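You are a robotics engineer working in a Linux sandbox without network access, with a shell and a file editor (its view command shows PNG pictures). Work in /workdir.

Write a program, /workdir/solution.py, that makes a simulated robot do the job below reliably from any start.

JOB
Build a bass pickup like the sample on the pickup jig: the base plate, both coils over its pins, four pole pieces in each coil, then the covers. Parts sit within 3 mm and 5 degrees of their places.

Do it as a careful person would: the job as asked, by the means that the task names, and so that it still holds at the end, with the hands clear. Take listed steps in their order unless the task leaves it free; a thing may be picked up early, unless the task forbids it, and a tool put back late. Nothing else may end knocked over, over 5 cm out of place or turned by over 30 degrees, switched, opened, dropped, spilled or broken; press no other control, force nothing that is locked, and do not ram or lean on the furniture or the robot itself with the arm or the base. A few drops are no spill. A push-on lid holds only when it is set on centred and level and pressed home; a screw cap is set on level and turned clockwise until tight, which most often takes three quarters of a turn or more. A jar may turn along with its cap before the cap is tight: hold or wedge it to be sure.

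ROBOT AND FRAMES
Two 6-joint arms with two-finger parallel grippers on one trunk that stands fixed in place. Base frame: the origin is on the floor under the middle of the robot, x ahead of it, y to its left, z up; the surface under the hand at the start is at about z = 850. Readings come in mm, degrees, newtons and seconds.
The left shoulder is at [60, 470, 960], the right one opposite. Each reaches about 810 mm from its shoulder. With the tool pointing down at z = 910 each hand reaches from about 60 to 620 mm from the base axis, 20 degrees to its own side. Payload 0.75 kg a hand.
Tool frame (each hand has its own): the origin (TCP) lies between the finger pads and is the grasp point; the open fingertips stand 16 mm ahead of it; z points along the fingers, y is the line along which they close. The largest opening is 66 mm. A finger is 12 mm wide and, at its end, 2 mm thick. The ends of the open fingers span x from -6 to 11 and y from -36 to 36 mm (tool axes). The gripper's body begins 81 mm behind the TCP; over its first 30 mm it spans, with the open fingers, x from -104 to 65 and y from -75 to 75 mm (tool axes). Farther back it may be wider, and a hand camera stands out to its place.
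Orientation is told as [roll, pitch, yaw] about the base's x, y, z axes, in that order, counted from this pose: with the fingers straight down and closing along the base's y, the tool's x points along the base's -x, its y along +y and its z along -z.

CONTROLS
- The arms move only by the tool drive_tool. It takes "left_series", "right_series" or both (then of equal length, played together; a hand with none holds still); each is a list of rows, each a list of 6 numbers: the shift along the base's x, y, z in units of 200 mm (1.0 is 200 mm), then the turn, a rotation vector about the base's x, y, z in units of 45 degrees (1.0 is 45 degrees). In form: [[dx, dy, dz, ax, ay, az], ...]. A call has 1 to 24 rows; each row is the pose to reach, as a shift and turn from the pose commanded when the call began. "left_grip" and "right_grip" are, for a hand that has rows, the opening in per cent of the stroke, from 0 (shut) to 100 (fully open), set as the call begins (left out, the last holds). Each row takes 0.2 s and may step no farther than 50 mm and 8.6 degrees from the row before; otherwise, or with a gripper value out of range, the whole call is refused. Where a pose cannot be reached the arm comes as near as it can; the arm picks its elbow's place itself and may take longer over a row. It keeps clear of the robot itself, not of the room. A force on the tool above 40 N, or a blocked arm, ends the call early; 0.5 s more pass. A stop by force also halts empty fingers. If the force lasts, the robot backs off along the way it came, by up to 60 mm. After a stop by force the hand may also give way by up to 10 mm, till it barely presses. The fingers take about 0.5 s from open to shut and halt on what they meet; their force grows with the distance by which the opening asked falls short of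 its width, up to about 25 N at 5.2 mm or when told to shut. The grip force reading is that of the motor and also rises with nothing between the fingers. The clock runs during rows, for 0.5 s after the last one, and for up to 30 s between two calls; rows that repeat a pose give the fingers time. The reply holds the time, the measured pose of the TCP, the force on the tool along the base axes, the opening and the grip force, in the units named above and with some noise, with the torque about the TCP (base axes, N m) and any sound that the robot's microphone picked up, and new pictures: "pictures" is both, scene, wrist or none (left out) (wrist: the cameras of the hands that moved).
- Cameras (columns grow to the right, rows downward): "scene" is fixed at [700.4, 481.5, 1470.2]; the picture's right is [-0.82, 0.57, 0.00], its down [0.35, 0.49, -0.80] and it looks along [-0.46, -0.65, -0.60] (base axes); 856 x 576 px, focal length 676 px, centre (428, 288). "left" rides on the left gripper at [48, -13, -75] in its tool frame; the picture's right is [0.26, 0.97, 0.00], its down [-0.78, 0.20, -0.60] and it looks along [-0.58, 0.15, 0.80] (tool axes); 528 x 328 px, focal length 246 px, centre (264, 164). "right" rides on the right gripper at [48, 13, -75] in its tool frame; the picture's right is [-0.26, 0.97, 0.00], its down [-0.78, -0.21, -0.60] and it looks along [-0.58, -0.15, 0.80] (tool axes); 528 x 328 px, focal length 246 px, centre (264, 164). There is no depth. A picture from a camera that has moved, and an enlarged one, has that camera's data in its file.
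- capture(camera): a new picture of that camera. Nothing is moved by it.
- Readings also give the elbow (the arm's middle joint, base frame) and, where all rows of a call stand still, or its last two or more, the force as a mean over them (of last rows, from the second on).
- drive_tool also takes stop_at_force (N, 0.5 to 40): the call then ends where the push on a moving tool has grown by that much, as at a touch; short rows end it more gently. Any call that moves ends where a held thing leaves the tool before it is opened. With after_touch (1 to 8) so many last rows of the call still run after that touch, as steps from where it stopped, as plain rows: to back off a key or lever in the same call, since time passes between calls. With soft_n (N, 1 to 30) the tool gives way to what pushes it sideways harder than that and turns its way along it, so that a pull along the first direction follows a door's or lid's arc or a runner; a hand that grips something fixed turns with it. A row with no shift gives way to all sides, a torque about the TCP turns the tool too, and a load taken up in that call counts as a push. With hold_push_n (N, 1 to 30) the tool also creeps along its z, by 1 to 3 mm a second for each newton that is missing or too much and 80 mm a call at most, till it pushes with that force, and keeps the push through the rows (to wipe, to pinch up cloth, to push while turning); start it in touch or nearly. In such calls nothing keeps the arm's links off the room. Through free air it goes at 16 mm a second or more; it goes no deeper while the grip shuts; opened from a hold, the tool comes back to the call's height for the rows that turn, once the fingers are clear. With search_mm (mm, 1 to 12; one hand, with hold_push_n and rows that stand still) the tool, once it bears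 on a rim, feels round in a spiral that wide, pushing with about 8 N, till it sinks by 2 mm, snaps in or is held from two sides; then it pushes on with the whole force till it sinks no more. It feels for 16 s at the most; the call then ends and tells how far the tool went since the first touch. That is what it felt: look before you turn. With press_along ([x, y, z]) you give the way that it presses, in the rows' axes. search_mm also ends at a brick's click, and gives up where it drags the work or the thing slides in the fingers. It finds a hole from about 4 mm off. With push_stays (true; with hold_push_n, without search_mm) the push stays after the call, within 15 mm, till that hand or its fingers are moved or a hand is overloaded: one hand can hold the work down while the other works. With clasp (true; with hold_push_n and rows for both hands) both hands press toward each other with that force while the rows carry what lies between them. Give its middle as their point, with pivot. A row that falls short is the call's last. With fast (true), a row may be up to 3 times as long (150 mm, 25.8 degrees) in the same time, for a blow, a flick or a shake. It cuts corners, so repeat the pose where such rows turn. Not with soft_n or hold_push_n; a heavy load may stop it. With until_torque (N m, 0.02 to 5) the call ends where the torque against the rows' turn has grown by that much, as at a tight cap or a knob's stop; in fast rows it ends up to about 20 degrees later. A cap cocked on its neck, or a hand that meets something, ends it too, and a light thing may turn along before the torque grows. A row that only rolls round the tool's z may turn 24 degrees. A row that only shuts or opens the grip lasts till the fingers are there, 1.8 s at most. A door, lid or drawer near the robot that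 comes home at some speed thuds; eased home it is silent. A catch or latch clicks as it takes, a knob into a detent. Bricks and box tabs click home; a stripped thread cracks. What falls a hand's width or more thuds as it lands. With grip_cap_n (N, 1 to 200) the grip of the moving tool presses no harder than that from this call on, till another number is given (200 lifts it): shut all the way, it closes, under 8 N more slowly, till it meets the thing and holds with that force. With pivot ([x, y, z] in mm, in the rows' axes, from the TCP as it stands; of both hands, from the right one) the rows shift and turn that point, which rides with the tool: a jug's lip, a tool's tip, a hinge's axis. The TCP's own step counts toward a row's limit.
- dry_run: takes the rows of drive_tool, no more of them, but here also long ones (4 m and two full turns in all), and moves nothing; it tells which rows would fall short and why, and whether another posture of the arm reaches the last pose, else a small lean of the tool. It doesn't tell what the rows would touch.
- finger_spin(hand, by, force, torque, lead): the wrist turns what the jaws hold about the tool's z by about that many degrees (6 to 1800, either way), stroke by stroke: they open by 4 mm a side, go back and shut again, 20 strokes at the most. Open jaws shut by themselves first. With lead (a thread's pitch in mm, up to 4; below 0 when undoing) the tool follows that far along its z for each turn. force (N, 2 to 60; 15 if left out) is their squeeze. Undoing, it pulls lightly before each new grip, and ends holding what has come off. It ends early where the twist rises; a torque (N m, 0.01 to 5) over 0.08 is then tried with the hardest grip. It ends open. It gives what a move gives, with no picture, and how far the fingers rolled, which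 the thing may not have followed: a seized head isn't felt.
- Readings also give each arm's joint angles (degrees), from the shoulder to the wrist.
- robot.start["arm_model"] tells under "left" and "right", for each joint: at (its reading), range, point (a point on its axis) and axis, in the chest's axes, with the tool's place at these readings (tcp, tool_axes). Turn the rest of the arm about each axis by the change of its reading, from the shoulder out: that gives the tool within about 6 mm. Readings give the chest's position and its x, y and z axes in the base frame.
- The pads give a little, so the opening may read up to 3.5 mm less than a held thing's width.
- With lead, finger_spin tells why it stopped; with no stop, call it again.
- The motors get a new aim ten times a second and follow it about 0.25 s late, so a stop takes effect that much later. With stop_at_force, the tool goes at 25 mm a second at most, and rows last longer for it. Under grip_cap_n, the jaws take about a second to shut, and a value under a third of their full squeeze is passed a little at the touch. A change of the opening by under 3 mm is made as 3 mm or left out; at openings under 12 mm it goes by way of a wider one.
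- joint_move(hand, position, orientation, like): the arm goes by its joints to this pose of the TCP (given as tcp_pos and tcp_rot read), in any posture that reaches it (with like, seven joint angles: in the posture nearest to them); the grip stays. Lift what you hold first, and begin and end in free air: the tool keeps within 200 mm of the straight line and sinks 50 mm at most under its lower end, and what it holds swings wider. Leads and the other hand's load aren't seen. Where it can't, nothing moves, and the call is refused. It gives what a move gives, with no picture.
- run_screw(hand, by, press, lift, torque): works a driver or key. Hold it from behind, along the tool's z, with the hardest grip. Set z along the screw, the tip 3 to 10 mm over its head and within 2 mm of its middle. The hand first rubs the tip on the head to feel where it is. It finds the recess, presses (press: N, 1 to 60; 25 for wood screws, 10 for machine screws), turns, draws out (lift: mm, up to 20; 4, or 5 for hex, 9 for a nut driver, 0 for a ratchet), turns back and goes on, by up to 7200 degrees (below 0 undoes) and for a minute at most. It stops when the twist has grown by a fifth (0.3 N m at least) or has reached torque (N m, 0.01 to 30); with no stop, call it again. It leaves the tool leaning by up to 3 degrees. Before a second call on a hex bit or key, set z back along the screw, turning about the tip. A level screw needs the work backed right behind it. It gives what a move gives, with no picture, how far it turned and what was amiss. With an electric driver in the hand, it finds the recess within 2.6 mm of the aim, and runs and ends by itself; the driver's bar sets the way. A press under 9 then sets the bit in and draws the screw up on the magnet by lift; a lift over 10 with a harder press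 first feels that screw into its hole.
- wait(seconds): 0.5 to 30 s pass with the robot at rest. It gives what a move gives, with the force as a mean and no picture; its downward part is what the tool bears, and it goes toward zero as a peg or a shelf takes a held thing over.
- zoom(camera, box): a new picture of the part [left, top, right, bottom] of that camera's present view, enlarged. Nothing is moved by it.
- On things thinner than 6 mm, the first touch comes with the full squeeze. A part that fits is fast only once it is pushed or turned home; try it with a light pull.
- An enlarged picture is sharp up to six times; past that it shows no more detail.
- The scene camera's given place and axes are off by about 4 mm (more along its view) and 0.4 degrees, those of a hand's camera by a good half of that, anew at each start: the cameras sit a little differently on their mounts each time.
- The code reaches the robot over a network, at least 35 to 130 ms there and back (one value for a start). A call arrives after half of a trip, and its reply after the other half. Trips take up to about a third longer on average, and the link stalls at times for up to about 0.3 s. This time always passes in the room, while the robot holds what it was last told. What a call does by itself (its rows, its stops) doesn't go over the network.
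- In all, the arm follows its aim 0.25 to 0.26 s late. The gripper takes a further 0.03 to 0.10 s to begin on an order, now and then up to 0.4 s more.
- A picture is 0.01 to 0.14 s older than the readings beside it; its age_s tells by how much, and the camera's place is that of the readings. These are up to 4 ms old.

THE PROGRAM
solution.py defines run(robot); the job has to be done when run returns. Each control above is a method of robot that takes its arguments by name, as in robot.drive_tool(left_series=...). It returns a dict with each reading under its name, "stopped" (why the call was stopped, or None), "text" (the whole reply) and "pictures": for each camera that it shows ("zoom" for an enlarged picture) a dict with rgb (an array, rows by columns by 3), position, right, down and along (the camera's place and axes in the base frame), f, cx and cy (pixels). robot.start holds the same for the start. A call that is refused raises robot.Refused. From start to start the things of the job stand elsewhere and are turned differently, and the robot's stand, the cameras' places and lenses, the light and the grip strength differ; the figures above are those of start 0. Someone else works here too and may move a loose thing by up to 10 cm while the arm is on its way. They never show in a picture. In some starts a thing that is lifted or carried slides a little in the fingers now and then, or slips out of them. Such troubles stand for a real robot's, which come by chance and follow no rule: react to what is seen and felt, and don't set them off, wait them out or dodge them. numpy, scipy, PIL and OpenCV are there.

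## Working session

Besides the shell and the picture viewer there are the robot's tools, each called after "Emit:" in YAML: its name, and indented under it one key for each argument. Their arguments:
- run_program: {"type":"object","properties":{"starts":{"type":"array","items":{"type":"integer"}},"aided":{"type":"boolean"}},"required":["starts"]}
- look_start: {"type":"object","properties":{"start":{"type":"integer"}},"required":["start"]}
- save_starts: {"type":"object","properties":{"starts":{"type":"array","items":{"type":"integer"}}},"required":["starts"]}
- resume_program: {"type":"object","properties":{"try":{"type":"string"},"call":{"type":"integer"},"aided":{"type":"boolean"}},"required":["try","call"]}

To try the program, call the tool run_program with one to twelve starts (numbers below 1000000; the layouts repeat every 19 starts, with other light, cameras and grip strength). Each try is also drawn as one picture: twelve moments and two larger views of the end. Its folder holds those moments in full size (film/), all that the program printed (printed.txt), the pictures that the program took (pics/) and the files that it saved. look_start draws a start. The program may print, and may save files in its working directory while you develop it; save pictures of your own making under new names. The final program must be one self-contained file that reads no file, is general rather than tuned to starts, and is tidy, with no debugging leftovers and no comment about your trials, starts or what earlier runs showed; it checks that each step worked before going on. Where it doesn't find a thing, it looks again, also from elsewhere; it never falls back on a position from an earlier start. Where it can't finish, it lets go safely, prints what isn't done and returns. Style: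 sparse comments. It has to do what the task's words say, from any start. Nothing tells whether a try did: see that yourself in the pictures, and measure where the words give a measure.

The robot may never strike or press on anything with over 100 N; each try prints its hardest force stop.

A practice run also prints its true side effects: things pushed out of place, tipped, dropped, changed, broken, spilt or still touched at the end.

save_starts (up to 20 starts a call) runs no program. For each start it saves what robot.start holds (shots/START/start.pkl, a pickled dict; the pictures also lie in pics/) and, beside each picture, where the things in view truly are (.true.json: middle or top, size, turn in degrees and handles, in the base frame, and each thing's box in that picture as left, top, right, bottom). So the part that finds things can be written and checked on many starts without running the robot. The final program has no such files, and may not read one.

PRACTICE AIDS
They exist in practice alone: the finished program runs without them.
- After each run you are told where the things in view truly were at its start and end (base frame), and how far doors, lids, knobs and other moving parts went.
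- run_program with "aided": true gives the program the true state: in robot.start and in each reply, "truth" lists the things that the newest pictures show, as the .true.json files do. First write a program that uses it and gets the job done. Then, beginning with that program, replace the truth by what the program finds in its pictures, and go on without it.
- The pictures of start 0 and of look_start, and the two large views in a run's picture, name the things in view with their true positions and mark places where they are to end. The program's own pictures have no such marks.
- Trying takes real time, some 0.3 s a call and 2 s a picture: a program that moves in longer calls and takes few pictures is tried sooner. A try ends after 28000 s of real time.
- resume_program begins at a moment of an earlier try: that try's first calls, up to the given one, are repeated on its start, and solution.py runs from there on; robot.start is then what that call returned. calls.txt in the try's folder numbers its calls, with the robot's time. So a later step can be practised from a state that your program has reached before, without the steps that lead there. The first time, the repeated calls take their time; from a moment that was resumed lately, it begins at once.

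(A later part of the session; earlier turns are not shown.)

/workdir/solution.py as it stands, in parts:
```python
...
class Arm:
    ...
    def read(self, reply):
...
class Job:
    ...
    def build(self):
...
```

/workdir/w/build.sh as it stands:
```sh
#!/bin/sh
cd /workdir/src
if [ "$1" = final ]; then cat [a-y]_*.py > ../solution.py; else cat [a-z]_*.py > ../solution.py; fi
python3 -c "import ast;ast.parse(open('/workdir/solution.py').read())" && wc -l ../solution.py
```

Emit:
run_program:
  starts: [86,88,90,91,92,93,94,96,99,122,125,127]

```text
start 86: the program ran to its end; ended at 610 s after 604 calls; force stops 0; side effects: none; picture: runs/020_start86/film.png
truly, at the start (base frame, mm): base plate middle [331.0, -8.0, 867.0], turned -90.0 degrees; pickup coil middle [268.0, -291.0, 857.0], turned -56.0 degrees; pickup cover middle [362.0, -350.0, 858.0], turned -162.0 degrees; pole piece middle [271.0, 115.0, 859.0], turned -105.0 degrees; pole piece middle [405.0, 88.0, 859.0], turned 92.0 degrees; pole piece middle [372.0, 140.0, 859.0], turned -32.0 degrees; pole piece middle [409.0, -43.0, 867.0], turned -99.0 degrees; pickup coil middle [393.0, -469.0, 857.0], turned -112.0 degrees; pickup cover middle [320.0, -476.0, 858.0], turned 79.0 degrees; pole piece middle [275.0, 172.0, 859.0], turned 123.0 degrees; pole piece middle [259.0, 81.0, 859.0], turned -29.0 degrees; pole piece middle [264.0, 1.0, 859.0], turned -84.0 degrees; pole piece middle [448.0, -49.0, 867.0], turned -99.0 degrees; plate rest middle [331.0, -8.0, 856.0], turned -90.0 degrees; pole piece holder middle [437.0, 13.0, 857.0], turned -99.0 degrees; sample pickup middle [461.0, -200.0, 877.0], turned -90.0 degrees
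truly, at the end (base frame, mm): base plate middle [335.0, -200.0, 875.0], turned 90.0 degrees; pickup coil middle [352.0, -170.0, 881.0], turned -90.0 degrees; pickup cover middle [353.0, -169.0, 882.0], turned -90.0 degrees; pole piece middle [319.0, -236.0, 884.0], turned -88.0 degrees; pole piece middle [352.0, -152.0, 884.0], turned 18.0 degrees; pole piece middle [319.0, -224.0, 883.0], turned 163.0 degrees; pole piece middle [353.0, -188.0, 883.0], turned 150.0 degrees; pickup coil middle [319.0, -230.0, 881.0], turned -90.0 degrees; pickup cover middle [318.0, -230.0, 882.0], turned 90.0 degrees; pole piece middle [318.0, -212.0, 883.0], turned 99.0 degrees; pole piece middle [319.0, -248.0, 883.0], turned -15.0 degrees; pole piece middle [352.0, -164.0, 883.0], turned -53.0 degrees; pole piece middle [352.0, -175.0, 883.0], turned 105.0 degrees; nine-volt battery middle [585.0, -365.0, 874.0], turned -117.0 degrees; sample pickup middle [461.0, -200.0, 877.0], turned -90.0 degrees; guitar pick middle [562.0, 255.0, 851.0], turned -90.0 degrees
truly, parts that move: workbox handle turns from 0 (shut) to 72 (open) degrees: -0 at the start, -0 to -0 on the way, -0 at the end
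Trying again: the pole is not where it was

start 88: the program ran to its end; ended at 606 s after 615 calls; force stops 0; side effects: none; picture: runs/020_start88/film.png
truly, at the start (base frame, mm): base plate middle [318.0, 100.0, 867.0], turned -90.0 degrees; pickup coil middle [384.0, -257.0, 857.0], turned -155.0 degrees; pickup cover middle [403.0, -365.0, 858.0], turned -101.0 degrees; pole piece middle [372.0, 96.0, 859.0], turned 98.0 degrees; pole piece middle [355.0, 211.0, 859.0], turned -2.0 degrees; pole piece middle [451.0, 250.0, 859.0], turned 103.0 degrees; pole piece middle [405.0, 55.0, 867.0], turned -90.0 degrees; pickup coil middle [284.0, -259.0, 857.0], turned -153.0 degrees; pickup cover middle [525.0, -250.0, 858.0], turned 100.0 degrees; pole piece middle [411.0, 235.0, 859.0], turned -16.0 degrees; pole piece middle [306.0, 208.0, 859.0], turned -151.0 degrees; pole piece middle [368.0, 276.0, 859.0], turned -121.0 degrees; pole piece middle [445.0, 55.0, 867.0], turned -90.0 degrees; pole piece holder middle [425.0, 115.0, 857.0], turned -90.0 degrees; plate rest middle [318.0, 100.0, 856.0], turned -90.0 degrees; sample pickup middle [461.0, -100.0, 877.0], turned -90.0 degrees
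truly, at the end (base frame, mm): base plate middle [335.0, -100.0, 875.0], turned -90.0 degrees; pickup coil middle [352.0, -70.0, 881.0], turned -90.0 degrees; pickup cover middle [351.0, -70.0, 882.0], turned -90.0 degrees; pole piece middle [318.0, -124.0, 883.0], turned 129.0 degrees; pole piece middle [352.0, -88.0, 883.0], turned 133.0 degrees; pole piece middle [352.0, -64.0, 883.0], turned -62.0 degrees; pole piece middle [318.0, -148.0, 884.0], turned -59.0 degrees; pickup coil middle [318.0, -130.0, 881.0], turned -90.0 degrees; pickup cover middle [319.0, -130.0, 882.0], turned -90.0 degrees; pole piece middle [352.0, -77.0, 883.0], turned 149.0 degrees; pole piece middle [318.0, -112.0, 883.0], turned 104.0 degrees; pole piece middle [352.0, -52.0, 883.0], turned 28.0 degrees; pole piece middle [318.0, -136.0, 883.0], turned -60.0 degrees; guitar pick middle [562.0, 355.0, 851.0], turned -90.0 degrees; guitar pick middle [548.0, 308.0, 851.0], turned -53.0 degrees; plate rest middle [318.0, 100.0, 856.0], turned -90.0 degrees
truly, parts that move: front workbox catch turns from 0 (shut) to 180 (open) degrees: 0 at the start, 0 to 0 on the way, 0 at the end
Trying again: the cover is not where it was

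start 90: the program ran to its end; ended at 682 s after 689 calls; force stops 0; side effects: none; picture: runs/020_start90/film.png
truly, at the start (base frame, mm): base plate middle [346.0, 55.0, 867.0], turned -75.0 degrees; pickup coil middle [393.0, -309.0, 857.0], turned -14.0 degrees; pickup cover middle [307.0, -304.0, 858.0], turned 74.0 degrees; pole piece middle [425.0, 238.0, 859.0], turned -70.0 degrees; pole piece middle [349.0, 199.0, 859.0], turned -40.0 degrees; pole piece middle [294.0, 168.0, 859.0], turned -155.0 degrees; pole piece middle [455.0, 5.0, 867.0], turned -90.0 degrees; pickup coil middle [558.0, -328.0, 857.0], turned 113.0 degrees; pickup cover middle [376.0, -406.0, 858.0], turned 84.0 degrees; pole piece middle [362.0, 252.0, 859.0], turned 14.0 degrees; pole piece middle [421.0, 57.0, 859.0], turned 102.0 degrees; pole piece middle [518.0, 83.0, 859.0], turned -172.0 degrees; pole piece middle [495.0, 5.0, 867.0], turned -90.0 degrees; plate rest middle [346.0, 55.0, 856.0], turned -75.0 degrees; pole piece holder middle [475.0, 65.0, 857.0], turned -90.0 degrees; sample pickup middle [511.0, -150.0, 877.0], turned -90.0 degrees
truly, at the end (base frame, mm): base plate middle [385.0, -150.0, 875.0], turned 90.0 degrees; pickup coil middle [402.0, -119.0, 881.0], turned 90.0 degrees; pickup cover middle [402.0, -120.0, 882.0], turned 90.0 degrees; pole piece middle [368.0, -173.0, 883.0], turned -75.0 degrees; pole piece middle [368.0, -185.0, 883.0], turned -25.0 degrees; pole piece middle [367.0, -197.0, 883.0], turned -136.0 degrees; pole piece middle [403.0, -137.0, 883.0], turned -46.0 degrees; pickup coil middle [368.0, -179.0, 881.0], turned -90.0 degrees; pickup cover middle [368.0, -179.0, 882.0], turned 90.0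 degrees; pole piece middle [368.0, -161.0, 883.0], turned -164.0 degrees; pole piece middle [403.0, -125.0, 883.0], turned 133.0 degrees; pole piece middle [403.0, -101.0, 883.0], turned 164.0 degrees; pole piece middle [403.0, -113.0, 883.0], turned -45.0 degrees
truly, parts that move: workbox handle turns from 0 (shut) to 72 (open) degrees: -0 at the start, -0 to -0 on the way, -0 at the end

start 91: the program ran to its end; ended at 758 s after 741 calls; force stops 0; side effects: none; picture: runs/020_start91/film.png
truly, at the start (base frame, mm): base plate middle [365.0, 46.0, 867.0], turned -88.0 degrees; pickup coil middle [497.0, -297.0, 857.0], turned 35.0 degrees; pickup cover middle [337.0, -365.0, 858.0], turned -143.0 degrees; pole piece middle [304.0, 99.0, 859.0], turned 83.0 degrees; pole piece middle [432.0, 77.0, 859.0], turned 67.0 degrees; pole piece middle [305.0, 73.0, 859.0], turned 55.0 degrees; pole piece middle [473.0, 19.0, 867.0], turned -97.0 degrees; pickup coil middle [320.0, -261.0, 857.0], turned 179.0 degrees; pickup cover middle [505.0, -416.0, 858.0], turned -36.0 degrees; pole piece middle [390.0, 155.0, 859.0], turned 135.0 degrees; pole piece middle [443.0, 236.0, 859.0], turned -55.0 degrees; pole piece middle [368.0, 244.0, 859.0], turned -102.0 degrees; pole piece middle [512.0, 13.0, 867.0], turned -97.0 degrees; plate rest middle [365.0, 46.0, 856.0], turned -88.0 degrees; pole piece holder middle [500.0, 75.0, 857.0], turned -97.0 degrees; sample pickup middle [511.0, -150.0, 877.0], turned -90.0 degrees
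truly, at the end (base frame, mm): base plate middle [385.0, -150.0, 875.0], turned 90.0 degrees; pickup coil middle [368.0, -179.0, 881.0], turned 90.0 degrees; pickup cover middle [403.0, -119.0, 882.0], turned -90.0 degrees; pole piece middle [368.0, -198.0, 883.0], turned 112.0 degrees; pole piece middle [403.0, -113.0, 883.0], turned 109.0 degrees; pole piece middle [403.0, -101.0, 883.0], turned 83.0 degrees; pole piece middle [402.0, -137.0, 884.0], turned -60.0 degrees; pickup coil middle [403.0, -119.0, 881.0], turned -90.0 degrees; pickup cover middle [368.0, -179.0, 882.0], turned 90.0 degrees; pole piece middle [368.0, -185.0, 883.0], turned 150.0 degrees; pole piece middle [368.0, -173.0, 883.0], turned -46.0 degrees; pole piece middle [368.0, -161.0, 883.0], turned -106.0 degrees; pole piece middle [403.0, -125.0, 883.0], turned -60.0 degrees
truly, parts that move: workbox handle turns from 0 (shut) to 72 (open) degrees: -0 at the start, -0 to -0 on the way, -0 at the end

start 92: the program ran to its end; ended at 579 s after 602 calls; force stops 0; side effects: none; picture: runs/020_start92/film.png
truly, at the start (base frame, mm): base plate middle [412.0, -36.0, 867.0], turned -92.0 degrees; pickup coil middle [470.0, -418.0, 857.0], turned -56.0 degrees; pickup cover middle [377.0, -473.0, 858.0], turned 114.0 degrees; pole piece middle [527.0, 124.0, 859.0], turned -94.0 degrees; pole piece middle [482.0, -33.0, 859.0], turned -98.0 degrees; pole piece middle [443.0, 66.0, 859.0], turned -79.0 degrees; pole piece middle [525.0, -97.0, 867.0], turned -104.0 degrees; pickup coil middle [384.0, -557.0, 857.0], turned -25.0 degrees; pickup cover middle [562.0, -405.0, 858.0], turned 64.0 degrees; pole piece middle [544.0, 70.0, 859.0], turned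 36.0 degrees; pole piece middle [478.0, 36.0, 859.0], turned -69.0 degrees; pole piece middle [346.0, -38.0, 859.0], turned -32.0 degrees; pole piece middle [564.0, -106.0, 867.0], turned -104.0 degrees; plate rest middle [412.0, -36.0, 856.0], turned -92.0 degrees; sample pickup middle [561.0, -250.0, 877.0], turned -90.0 degrees; pole piece holder middle [558.0, -43.0, 857.0], turned -104.0 degrees
truly, at the end (base frame, mm): base plate middle [435.0, -250.0, 875.0], turned 90.0 degrees; pickup coil middle [452.0, -220.0, 881.0], turned 90.0 degrees; pickup cover middle [419.0, -280.0, 882.0], turned -90.0 degrees; pole piece middle [418.0, -262.0, 883.0], turned -94.0 degrees; pole piece middle [453.0, -214.0, 883.0], turned -48.0 degrees; pole piece middle [419.0, -286.0, 883.0], turned -45.0 degrees; pole piece middle [453.0, -238.0, 883.0], turned -45.0 degrees; pickup coil middle [419.0, -280.0, 881.0], turned 90.0 degrees; pickup cover middle [452.0, -219.0, 882.0], turned 90.0 degrees; pole piece middle [419.0, -274.0, 883.0], turned 49.0 degrees; pole piece middle [419.0, -298.0, 883.0], turned 140.0 degrees; pole piece middle [452.0, -201.0, 883.0], turned -2.0 degrees; pole piece middle [453.0, -226.0, 883.0], turned -45.0 degrees; sample pickup middle [561.0, -250.0, 877.0], turned -90.0 degrees
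Trying again: the plate is not in the fingers

start 93: the program ran to its end; ended at 626 s after 625 calls; force stops 0; side effects: none; picture: runs/020_start93/film.png
truly, at the start (base frame, mm): base plate middle [341.0, -2.0, 867.0], turned -98.0 degrees; pickup coil middle [524.0, -392.0, 857.0], turned 151.0 degrees; pickup cover middle [377.0, -436.0, 858.0], turned -2.0 degrees; pole piece middle [321.0, 163.0, 859.0], turned -37.0 degrees; pole piece middle [353.0, 106.0, 859.0], turned -25.0 degrees; pole piece middle [407.0, 23.0, 859.0], turned -8.0 degrees; pole piece middle [455.0, -45.0, 867.0], turned -90.0 degrees; pickup coil middle [323.0, -322.0, 857.0], turned -102.0 degrees; pickup cover middle [439.0, -367.0, 858.0], turned 107.0 degrees; pole piece middle [276.0, 35.0, 859.0], turned 33.0 degrees; pole piece middle [467.0, 175.0, 859.0], turned 140.0 degrees; pole piece middle [518.0, 40.0, 859.0], turned 134.0 degrees; pole piece middle [495.0, -45.0, 867.0], turned -90.0 degrees; plate rest middle [341.0, -2.0, 856.0], turned -98.0 degrees; sample pickup middle [511.0, -200.0, 877.0], turned -90.0 degrees; pole piece holder middle [475.0, 15.0, 857.0], turned -90.0 degrees
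truly, at the end (base frame, mm): base plate middle [385.0, -200.0, 875.0], turned 90.0 degrees; pickup coil middle [369.0, -231.0, 881.0], turned -90.0 degrees; pickup cover middle [369.0, -231.0, 882.0], turned 90.0 degrees; pole piece middle [369.0, -225.0, 883.0], turned -20.0 degrees; pole piece middle [369.0, -236.0, 883.0], turned 163.0 degrees; pole piece middle [403.0, -164.0, 883.0], turned 22.0 degrees; pole piece middle [403.0, -188.0, 883.0], turned -43.0 degrees; pickup coil middle [403.0, -170.0, 881.0], turned -90.0 degrees; pickup cover middle [403.0, -169.0, 882.0], turned -90.0 degrees; pole piece middle [369.0, -249.0, 883.0], turned -87.0 degrees; pole piece middle [369.0, -213.0, 883.0], turned 134.0 degrees; pole piece middle [403.0, -152.0, 884.0], turned -180.0 degrees; pole piece middle [403.0, -176.0, 883.0], turned -45.0 degrees; sample pickup middle [511.0, -200.0, 877.0], turned -90.0 degrees
truly, parts that move: workbox handle turns from 0 (shut) to 72 (open) degrees: -0 at the start, -0 to -0 on the way, -0 at the end

start 94: the program ran to its end; ended at 644 s after 617 calls; force stops 0; side effects: none; picture: runs/020_start94/film.png
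truly, at the start (base frame, mm): base plate middle [304.0, 154.0, 867.0], turned -90.0 degrees; pickup coil middle [352.0, -307.0, 857.0], turned -41.0 degrees; pickup cover middle [449.0, -292.0, 858.0], turned 90.0 degrees; pole piece middle [375.0, 208.0, 859.0], turned -73.0 degrees; pole piece middle [367.0, 108.0, 859.0], turned -124.0 degrees; pole piece middle [321.0, 296.0, 859.0], turned -14.0 degrees; pole piece middle [410.0, 49.0, 867.0], turned -91.0 degrees; pickup coil middle [264.0, -307.0, 857.0], turned 61.0 degrees; pickup cover middle [328.0, -401.0, 858.0], turned 6.0 degrees; pole piece middle [360.0, 289.0, 859.0], turned -141.0 degrees; pole piece middle [443.0, 258.0, 859.0], turned 48.0 degrees; pole piece middle [388.0, 122.0, 859.0], turned -143.0 degrees; pole piece middle [450.0, 48.0, 867.0], turned -91.0 degrees; plate rest middle [304.0, 154.0, 856.0], turned -90.0 degrees; sample pickup middle [461.0, -100.0, 877.0], turned -90.0 degrees; pole piece holder middle [431.0, 108.0, 857.0], turned -91.0 degrees
truly, at the end (base frame, mm): base plate middle [335.0, -100.0, 875.0], turned -90.0 degrees; pickup coil middle [318.0, -130.0, 881.0], turned 90.0 degrees; pickup cover middle [318.0, -130.0, 882.0], turned 90.0 degrees; pole piece middle [352.0, -88.0, 883.0], turned 74.0 degrees; pole piece middle [318.0, -124.0, 883.0], turned -101.0 degrees; pole piece middle [352.0, -52.0, 883.0], turned 105.0 degrees; pole piece middle [318.0, -148.0, 883.0], turned -62.0 degrees; pickup coil middle [352.0, -71.0, 881.0], turned 89.0 degrees; pickup cover middle [352.0, -71.0, 882.0], turned 90.0 degrees; pole piece middle [352.0, -64.0, 883.0], turned 10.0 degrees; pole piece middle [352.0, -76.0, 884.0], turned -116.0 degrees; pole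 piece middle [318.0, -112.0, 883.0], turned -101.0 degrees; pole piece middle [318.0, -136.0, 883.0], turned -76.0 degrees; plate rest middle [304.0, 154.0, 856.0], turned -90.0 degrees; nine-volt battery middle [585.0, -265.0, 874.0], turned -117.0 degrees
truly, parts that move: front workbox catch turns from 0 (shut) to 180 (open) degrees: 0 at the start, 0 to 0 on the way, 0 at the end; test button slides from 0 (shut) to 4 (open) mm: -0 at the start, -0 to -0 on the way, -0 at the end
Trying again: the pole is not where it was

start 96: the program ran to its end; ended at 771 s after 755 calls; force stops 0; side effects: none; picture: runs/020_start96/film.png
truly, at the start (base frame, mm): base plate middle [428.0, 44.0, 867.0], turned -97.0 degrees; pickup coil middle [369.0, -295.0, 857.0], turned -129.0 degrees; pickup cover middle [393.0, -408.0, 858.0], turned 127.0 degrees; pole piece middle [471.0, 217.0, 859.0], turned 13.0 degrees; pole piece middle [431.0, 175.0, 859.0], turned 65.0 degrees; pole piece middle [401.0, 187.0, 859.0], turned -149.0 degrees; pole piece middle [505.0, 5.0, 867.0], turned -90.0 degrees; pickup coil middle [499.0, -371.0, 857.0], turned -76.0 degrees; pickup cover middle [611.0, -318.0, 858.0], turned 163.0 degrees; pole piece middle [376.0, 216.0, 859.0], turned -65.0 degrees; pole piece middle [484.0, 178.0, 859.0], turned -27.0 degrees; pole piece middle [545.0, 45.0, 867.0], turned -90.0 degrees; pole piece middle [545.0, 5.0, 867.0], turned -90.0 degrees; plate rest middle [428.0, 44.0, 856.0], turned -97.0 degrees; pole piece holder middle [525.0, 65.0, 857.0], turned -90.0 degrees; sample pickup middle [561.0, -150.0, 877.0], turned -90.0 degrees
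truly, at the end (base frame, mm): base plate middle [435.0, -150.0, 875.0], turned -90.0 degrees; pickup coil middle [418.0, -180.0, 881.0], turned -90.0 degrees; pickup cover middle [418.0, -180.0, 882.0], turned -90.0 degrees; pole piece middle [453.0, -126.0, 883.0], turned -153.0 degrees; pole piece middle [418.0, -161.0, 883.0], turned 78.0 degrees; pole piece middle [453.0, -114.0, 883.0], turned 46.0 degrees; pole piece middle [419.0, -197.0, 883.0], turned -45.0 degrees; pickup coil middle [452.0, -120.0, 881.0], turned -90.0 degrees; pickup cover middle [453.0, -119.0, 882.0], turned -90.0 degrees; pole piece middle [453.0, -138.0, 883.0], turned -47.0 degrees; pole piece middle [452.0, -102.0, 883.0], turned 153.0 degrees; pole piece middle [418.0, -174.0, 883.0], turned -75.0 degrees; pole piece middle [418.0, -186.0, 883.0], turned -75.0 degrees
Trying again: the cover is not where it was

start 99: the program ran to its end; ended at 731 s after 683 calls; force stops 0; side effects: none; picture: runs/020_start99/film.png
truly, at the start (base frame, mm): base plate middle [362.0, -10.0, 867.0], turned -91.0 degrees; pickup coil middle [328.0, -362.0, 857.0], turned 83.0 degrees; pickup cover middle [429.0, -356.0, 858.0], turned 108.0 degrees; pole piece middle [304.0, 5.0, 859.0], turned 81.0 degrees; pole piece middle [414.0, 161.0, 859.0], turned 21.0 degrees; pole piece middle [460.0, 144.0, 859.0], turned -80.0 degrees; pole piece middle [466.0, -29.0, 867.0], turned -94.0 degrees; pickup coil middle [368.0, -441.0, 857.0], turned 161.0 degrees; pickup cover middle [318.0, -219.0, 858.0], turned -82.0 degrees; pole piece middle [404.0, 95.0, 859.0], turned 123.0 degrees; pole piece middle [516.0, 166.0, 859.0], turned 54.0 degrees; pole piece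 middle [438.0, 25.0, 854.0], turned -130.0 degrees; pole piece middle [506.0, -32.0, 867.0], turned -94.0 degrees; plate rest middle [362.0, -10.0, 856.0], turned -91.0 degrees; sample pickup middle [511.0, -200.0, 877.0], turned -90.0 degrees; pole piece holder middle [491.0, 30.0, 857.0], turned -94.0 degrees
truly, at the end (base frame, mm): base plate middle [385.0, -200.0, 875.0], turned 90.0 degrees; pickup coil middle [403.0, -169.0, 881.0], turned 90.0 degrees; pickup cover middle [368.0, -230.0, 882.0], turned -90.0 degrees; pole piece middle [403.0, -163.0, 883.0], turned -72.0 degrees; pole piece middle [369.0, -235.0, 883.0], turned -130.0 degrees; pole piece middle [369.0, -247.0, 883.0], turned -48.0 degrees; pole piece middle [403.0, -187.0, 883.0], turned -45.0 degrees; pickup coil middle [368.0, -230.0, 881.0], turned -90.0 degrees; pickup cover middle [402.0, -169.0, 882.0], turned -90.0 degrees; pole piece middle [403.0, -151.0, 883.0], turned 153.0 degrees; pole piece middle [368.0, -224.0, 883.0], turned -124.0 degrees; pole piece middle [368.0, -211.0, 884.0], turned 108.0 degrees; pole piece middle [403.0, -175.0, 883.0], turned -44.0 degrees; sample pickup middle [511.0, -200.0, 877.0], turned -90.0 degrees; nine-volt battery middle [635.0, -365.0, 874.0], turned -117.0 degrees
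truly, parts that move: test button slides from 0 (shut) to 4 (open) mm: -0 at the start, -0 to -0 on the way, -0 at the end

start 122: the program ran to its end; ended at 887 s after 730 calls; force stops 0; side effects: none; picture: runs/020_start122/film.png
truly, at the start (base frame, mm): base plate middle [410.0, 165.0, 867.0], turned -90.0 degrees; pickup coil middle [363.0, -80.0, 857.0], turned 63.0 degrees; pickup cover middle [590.0, -182.0, 858.0], turned -146.0 degrees; pole piece middle [543.0, 147.0, 868.0], turned -43.0 degrees; pole piece middle [382.0, 264.0, 859.0], turned -3.0 degrees; pole piece middle [541.0, 305.0, 859.0], turned 105.0 degrees; pole piece middle [505.0, 105.0, 867.0], turned -90.0 degrees; pickup coil middle [449.0, -270.0, 857.0], turned -155.0 degrees; pickup cover middle [446.0, -196.0, 858.0], turned 145.0 degrees; pole piece middle [483.0, 292.0, 859.0], turned 45.0 degrees; pole piece middle [468.0, 233.0, 859.0], turned 165.0 degrees; pole piece middle [341.0, 181.0, 859.0], turned -148.0 degrees; pole piece middle [545.0, 105.0, 867.0], turned -90.0 degrees; plate rest middle [410.0, 165.0, 856.0], turned -90.0 degrees; pole piece holder middle [525.0, 165.0, 857.0], turned -90.0 degrees; sample pickup middle [561.0, -50.0, 877.0], turned -90.0 degrees
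truly, at the end (base frame, mm): base plate middle [435.0, -51.0, 875.0], turned -90.0 degrees; pickup coil middle [452.0, -20.0, 881.0], turned 90.0 degrees; pickup cover middle [418.0, -81.0, 882.0], turned -89.0 degrees; pole piece middle [452.0, -14.0, 883.0], turned -41.0 degrees; pole piece middle [418.0, -75.0, 883.0], turned -3.0 degrees; pole piece middle [418.0, -99.0, 883.0], turned 92.0 degrees; pole piece middle [452.0, -38.0, 884.0], turned 121.0 degrees; pickup coil middle [418.0, -81.0, 881.0], turned 91.0 degrees; pickup cover middle [452.0, -20.0, 882.0], turned -90.0 degrees; pole piece middle [418.0, -87.0, 883.0], turned 46.0 degrees; pole piece middle [418.0, -63.0, 883.0], turned 75.0 degrees; pole piece middle [452.0, -2.0, 883.0], turned -15.0 degrees; pole piece middle [452.0, -27.0, 884.0], turned 164.0 degrees; plate rest middle [410.0, 165.0, 856.0], turned -90.0 degrees

start 125: the program ran to its end; ended at 494 s after 508 calls; force stops 0; side effects: none; picture: runs/020_start125/film.png
truly, at the start (base frame, mm): base plate middle [332.0, 174.0, 867.0], turned -84.0 degrees; pickup coil middle [254.0, -123.0, 857.0], turned 38.0 degrees; pickup cover middle [518.0, -208.0, 858.0], turned 172.0 degrees; pole piece middle [459.0, 266.0, 859.0], turned 179.0 degrees; pole piece middle [430.0, 337.0, 859.0], turned 85.0 degrees; pole piece middle [377.0, 306.0, 859.0], turned -8.0 degrees; pole piece middle [415.0, 92.0, 867.0], turned -86.0 degrees; pickup coil middle [265.0, -265.0, 857.0], turned 109.0 degrees; pickup cover middle [393.0, -249.0, 858.0], turned -126.0 degrees; pole piece middle [350.0, 337.0, 859.0], turned 122.0 degrees; pole piece middle [261.0, 167.0, 859.0], turned 127.0 degrees; pole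 piece middle [315.0, 286.0, 859.0], turned 16.0 degrees; pole piece middle [454.0, 95.0, 867.0], turned -86.0 degrees; sample pickup middle [461.0, -50.0, 877.0], turned -90.0 degrees; plate rest middle [332.0, 174.0, 856.0], turned -84.0 degrees; pole piece holder middle [431.0, 153.0, 857.0], turned -86.0 degrees
truly, at the end (base frame, mm): base plate middle [335.0, -50.0, 875.0], turned 90.0 degrees; pickup coil middle [352.0, -21.0, 881.0], turned 90.0 degrees; pickup cover middle [318.0, -81.0, 882.0], turned -90.0 degrees; pole piece middle [352.0, -3.0, 883.0], turned 118.0 degrees; pole piece middle [318.0, -63.0, 883.0], turned -97.0 degrees; pole piece middle [318.0, -86.0, 883.0], turned 140.0 degrees; pole piece middle [352.0, -39.0, 883.0], turned -16.0 degrees; pickup coil middle [318.0, -81.0, 881.0], turned 90.0 degrees; pickup cover middle [353.0, -20.0, 882.0], turned 90.0 degrees; pole piece middle [318.0, -74.0, 883.0], turned 62.0 degrees; pole piece middle [352.0, -15.0, 883.0], turned -83.0 degrees; pole piece middle [318.0, -98.0, 883.0], turned 135.0 degrees; pole piece middle [352.0, -27.0, 883.0], turned -136.0 degrees; plate rest middle [332.0, 174.0, 856.0], turned -84.0 degrees; pole piece holder middle [430.0, 153.0, 857.0], turned -86.0 degrees; guitar pick middle [562.0, 280.0, 851.0], turned -16.0 degrees

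start 127: the program ran to its end; ended at 495 s after 547 calls; force stops 0; side effects: none; picture: runs/020_start127/film.png
truly, at the start (base frame, mm): base plate middle [360.0, -35.0, 867.0], turned -90.0 degrees; pickup coil middle [544.0, -409.0, 857.0], turned 160.0 degrees; pickup cover middle [435.0, -381.0, 858.0], turned 10.0 degrees; pole piece middle [298.0, 46.0, 859.0], turned -71.0 degrees; pole piece middle [415.0, 57.0, 859.0], turned -88.0 degrees; pole piece middle [425.0, -22.0, 859.0], turned -172.0 degrees; pole piece middle [473.0, -110.0, 867.0], turned -92.0 degrees; pickup coil middle [352.0, -486.0, 857.0], turned 69.0 degrees; pickup cover middle [458.0, -504.0, 858.0], turned -115.0 degrees; pole piece middle [376.0, 95.0, 859.0], turned -150.0 degrees; pole piece middle [296.0, -20.0, 859.0], turned -70.0 degrees; pole piece middle [306.0, 81.0, 859.0], turned 140.0 degrees; pole piece middle [513.0, -112.0, 867.0], turned -92.0 degrees; plate rest middle [360.0, -35.0, 856.0], turned -90.0 degrees; sample pickup middle [511.0, -250.0, 877.0], turned -90.0 degrees; pole piece holder middle [496.0, -51.0, 857.0], turned -92.0 degrees
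truly, at the end (base frame, mm): base plate middle [385.0, -250.0, 875.0], turned 90.0 degrees; pickup coil middle [403.0, -219.0, 881.0], turned -90.0 degrees; pickup cover middle [403.0, -219.0, 882.0], turned 90.0 degrees; pole piece middle [369.0, -297.0, 883.0], turned 155.0 degrees; pole piece middle [369.0, -285.0, 884.0], turned -29.0 degrees; pole piece middle [403.0, -213.0, 883.0], turned 77.0 degrees; pole piece middle [403.0, -237.0, 883.0], turned 165.0 degrees; pickup coil middle [369.0, -279.0, 881.0], turned 90.0 degrees; pickup cover middle [369.0, -280.0, 882.0], turned -90.0 degrees; pole piece middle [369.0, -261.0, 883.0], turned -99.0 degrees; pole piece middle [403.0, -201.0, 883.0], turned -43.0 degrees; pole piece middle [369.0, -273.0, 883.0], turned -11.0 degrees; pole piece middle [403.0, -225.0, 883.0], turned 121.0 degrees; sample pickup middle [511.0, -250.0, 877.0], turned -90.0 degrees; nine-volt battery middle [635.0, -415.0, 874.0], turned -117.0 degrees
truly, parts that move: workbox handle turns from 0 (shut) to 72 (open) degrees: -0 at the start, -0 to -0 on the way, -0 at the end
Trying again: the plate is not in the fingers
```

```bash
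cd /workdir; cp -r src src_020; cat w/sum.sh; for d in runs/020_start*; do printf "%s: " ${d##*start}; echo "blocked $(grep -c BLOCKED $d/trace.txt) press $(grep -c PRESS $d/trace.txt) setdown $(grep -c 'SET DOWN' $d/trace.txt) search $(grep -c SEARCH $d/trace.txt) examine $(grep -c EXAMINE $d/trace.txt) sound $(grep -c SOUND $d/trace.txt) $(grep cpu $d/trace.txt | tail -1)"; done; grep -h SOUND runs/020_*/trace.txt | cut -c1-150 | head -20
```

```text
#!/bin/sh
# usage: sum.sh RUN
cd /workdir
for d in runs/$1_start*; do echo "== $d $(grep -E 'cpu' $d/trace.txt)"; grep -E 'MISHAP|BLOCKED|PRESS|NOT |REFUSED|STOPPED|SOUND|SEARCH|Traceback' $d/trace.txt | awk '/BLOCKED/ {split($0,a,"BLOCKED"); gsub(/[][]/," ",a[2]); split(a[2],b," "); if (b[2]<2.6) next} {print}' | sed 's/   */ /g; s/ [0-9]*s\]/]/' | cut -c1-70 | tr '\n' ' '; echo; done
122: blocked 1 press 0 setdown 6 search 1 examine 4 sound 0 [729 887s] cpu 231
125: blocked 0 press 0 setdown 0 search 0 examine 0 sound 0 [508 494s] cpu 52
127: blocked 1 press 0 setdown 0 search 1 examine 1 sound 0 [547 495s] cpu 46
86: blocked 0 press 0 setdown 3 search 2 examine 3 sound 0 [604 610s] cpu 114
88: blocked 0 press 0 setdown 2 search 1 examine 1 sound 0 [615 606s] cpu 77
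90: blocked 1 press 0 setdown 6 search 0 examine 0 sound 0 [689 682s] cpu 102
91: blocked 7 press 0 setdown 4 search 1 examine 2 sound 0 [741 758s] cpu 102
92: blocked 2 press 0 setdown 2 search 1 examine 1 sound 0 [602 579s] cpu 48
93: blocked 1 press 0 setdown 3 search 1 examine 4 sound 0 [625 626s] cpu 99
94: blocked 1 press 0 setdown 2 search 1 examine 1 sound 0 [617 644s] cpu 90
96: blocked 0 press 0 setdown 8 search 1 examine 1 sound 0 [755 771s] cpu 132
99: blocked 1 press 0 setdown 4 search 2 examine 6 sound 0 [683 731s] cpu 165
```

View /workdir/runs/020_start127/film.png

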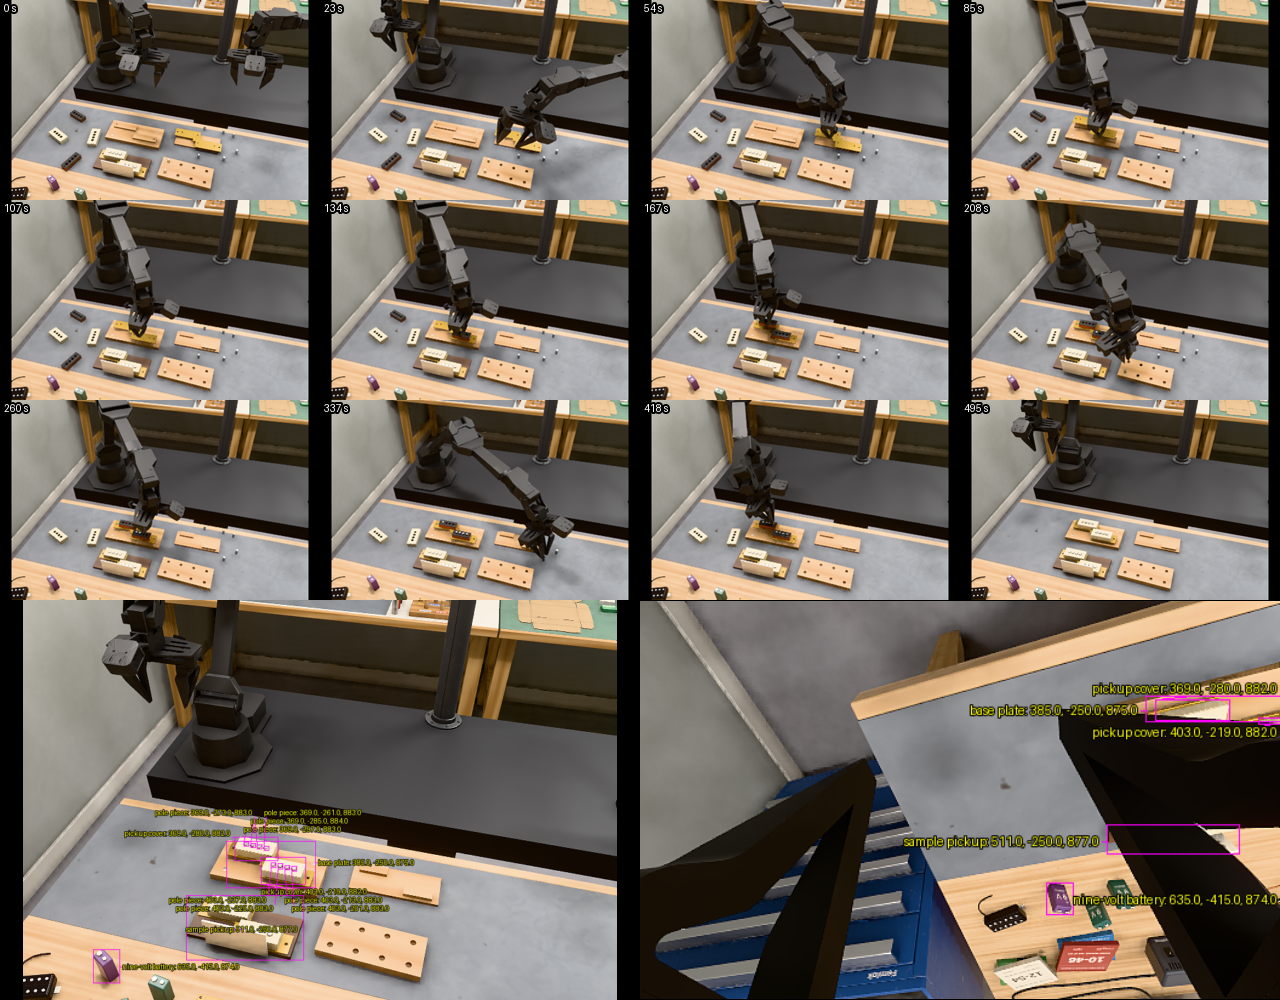

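```bash
cd /workdir; grep -E 'BLOCKED|PLACED|SET DOWN|MISHAP|picked' runs/020_start91/trace.txt | cut -c1-110
```

```text
[69 91s] picked [ 27.9 -17.    1.4] yaw 179.7 tilt 179.7
[100 122s] PLACED plate [ 0.55 -0.08]
[117 138s] picked [-0.9  0.   4.9] yaw -180.0 tilt 179.9
[139 159s] PLACED coil [ 0.22 -0.22]
[154 172s] picked [-0.   0.   3.6] yaw 179.9 tilt 179.9
[177 192s] PLACED coil [ 0.14 -0.19]
[193 208s] picked [-0.1  0.   8.2] yaw 179.9 tilt 161.9
[213 227s] PLACED pole [0.15 0.  ]
[229 244s] picked [ 0.8  0.  11.5] yaw -179.6 tilt 149.8
[243 258s] SET DOWN pole [ 1.06 -0.13]
[259 274s] picked [0.  0.  8.6] yaw 180.0 tilt 179.8
[281 293s] PLACED pole [0.42 0.03]
[296 309s] picked [1.  0.  8.7] yaw -179.9 tilt 149.6
[312 325s]     BLOCKED [1.2 3. ] 3.8
[324 336s]     BLOCKED [1.8 3.7] 4.1
[332 344s]     BLOCKED [1.7 3.7] 5.3
[351 360s] PLACED pole [0.34 0.05]
[365 377s] picked [ 0.8 -0.   7. ] yaw 180.0 tilt 168.0
[385 395s] PLACED pole [0.19 0.03]
[399 409s] picked [0.7 0.  6.8] yaw 179.9 tilt 161.9
[415 425s]     BLOCKED [1.9 3.9] 11.5
[424 433s]     BLOCKED [2.  3.7] 11.7
[432 440s]     BLOCKED [1.7 3.9] 9.1
[452 457s] PLACED pole [ 0.38 -0.03]
[467 480s] picked [0.2 0.  8.4] yaw -180.0 tilt 168.0
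[483 495s] SET DOWN pole [ 0.79 -0.04]
[499 512s] picked [-0.3  0.   8. ] yaw -179.9 tilt 179.9
[519 530s] PLACED pole [0.17 0.01]
[534 552s] picked [ 0.1 -0.   8. ] yaw 179.8 tilt 167.9
[548 564s] SET DOWN pole [ 0.49 -0.03]
[565 583s] picked [-0.2  0.   7.7] yaw 179.9 tilt 179.9
[584 600s] PLACED pole [0.42 0.03]
[600 622s] picked [ 0.1 -0.   8.6] yaw 179.9 tilt 168.0
[614 635s] SET DOWN pole [ 0.32 -0.02]
[630 653s] picked [0.  0.  7.9] yaw -180.0 tilt 179.9
[650 670s] PLACED pole [0.47 0.03]
[664 684s] picked [-0.2  0.   6.4] yaw -180.0 tilt 179.9
[676 696s]     BLOCKED [3.2 7.7] 13.9
[697 714s] PLACED cover [0.1 0.1]
[712 729s] picked [-0.4  0.   5.2] yaw 179.9 tilt 179.7
[735 750s] PLACED cover [0.05 0.1 ]
```

```bash
cd /workdir; w/build.sh; cat w/exp_inject3.py >> solution.py; python3 -c "import ast;ast.parse(open('solution.py').read())"
```

```text
2016 ../solution.py
```

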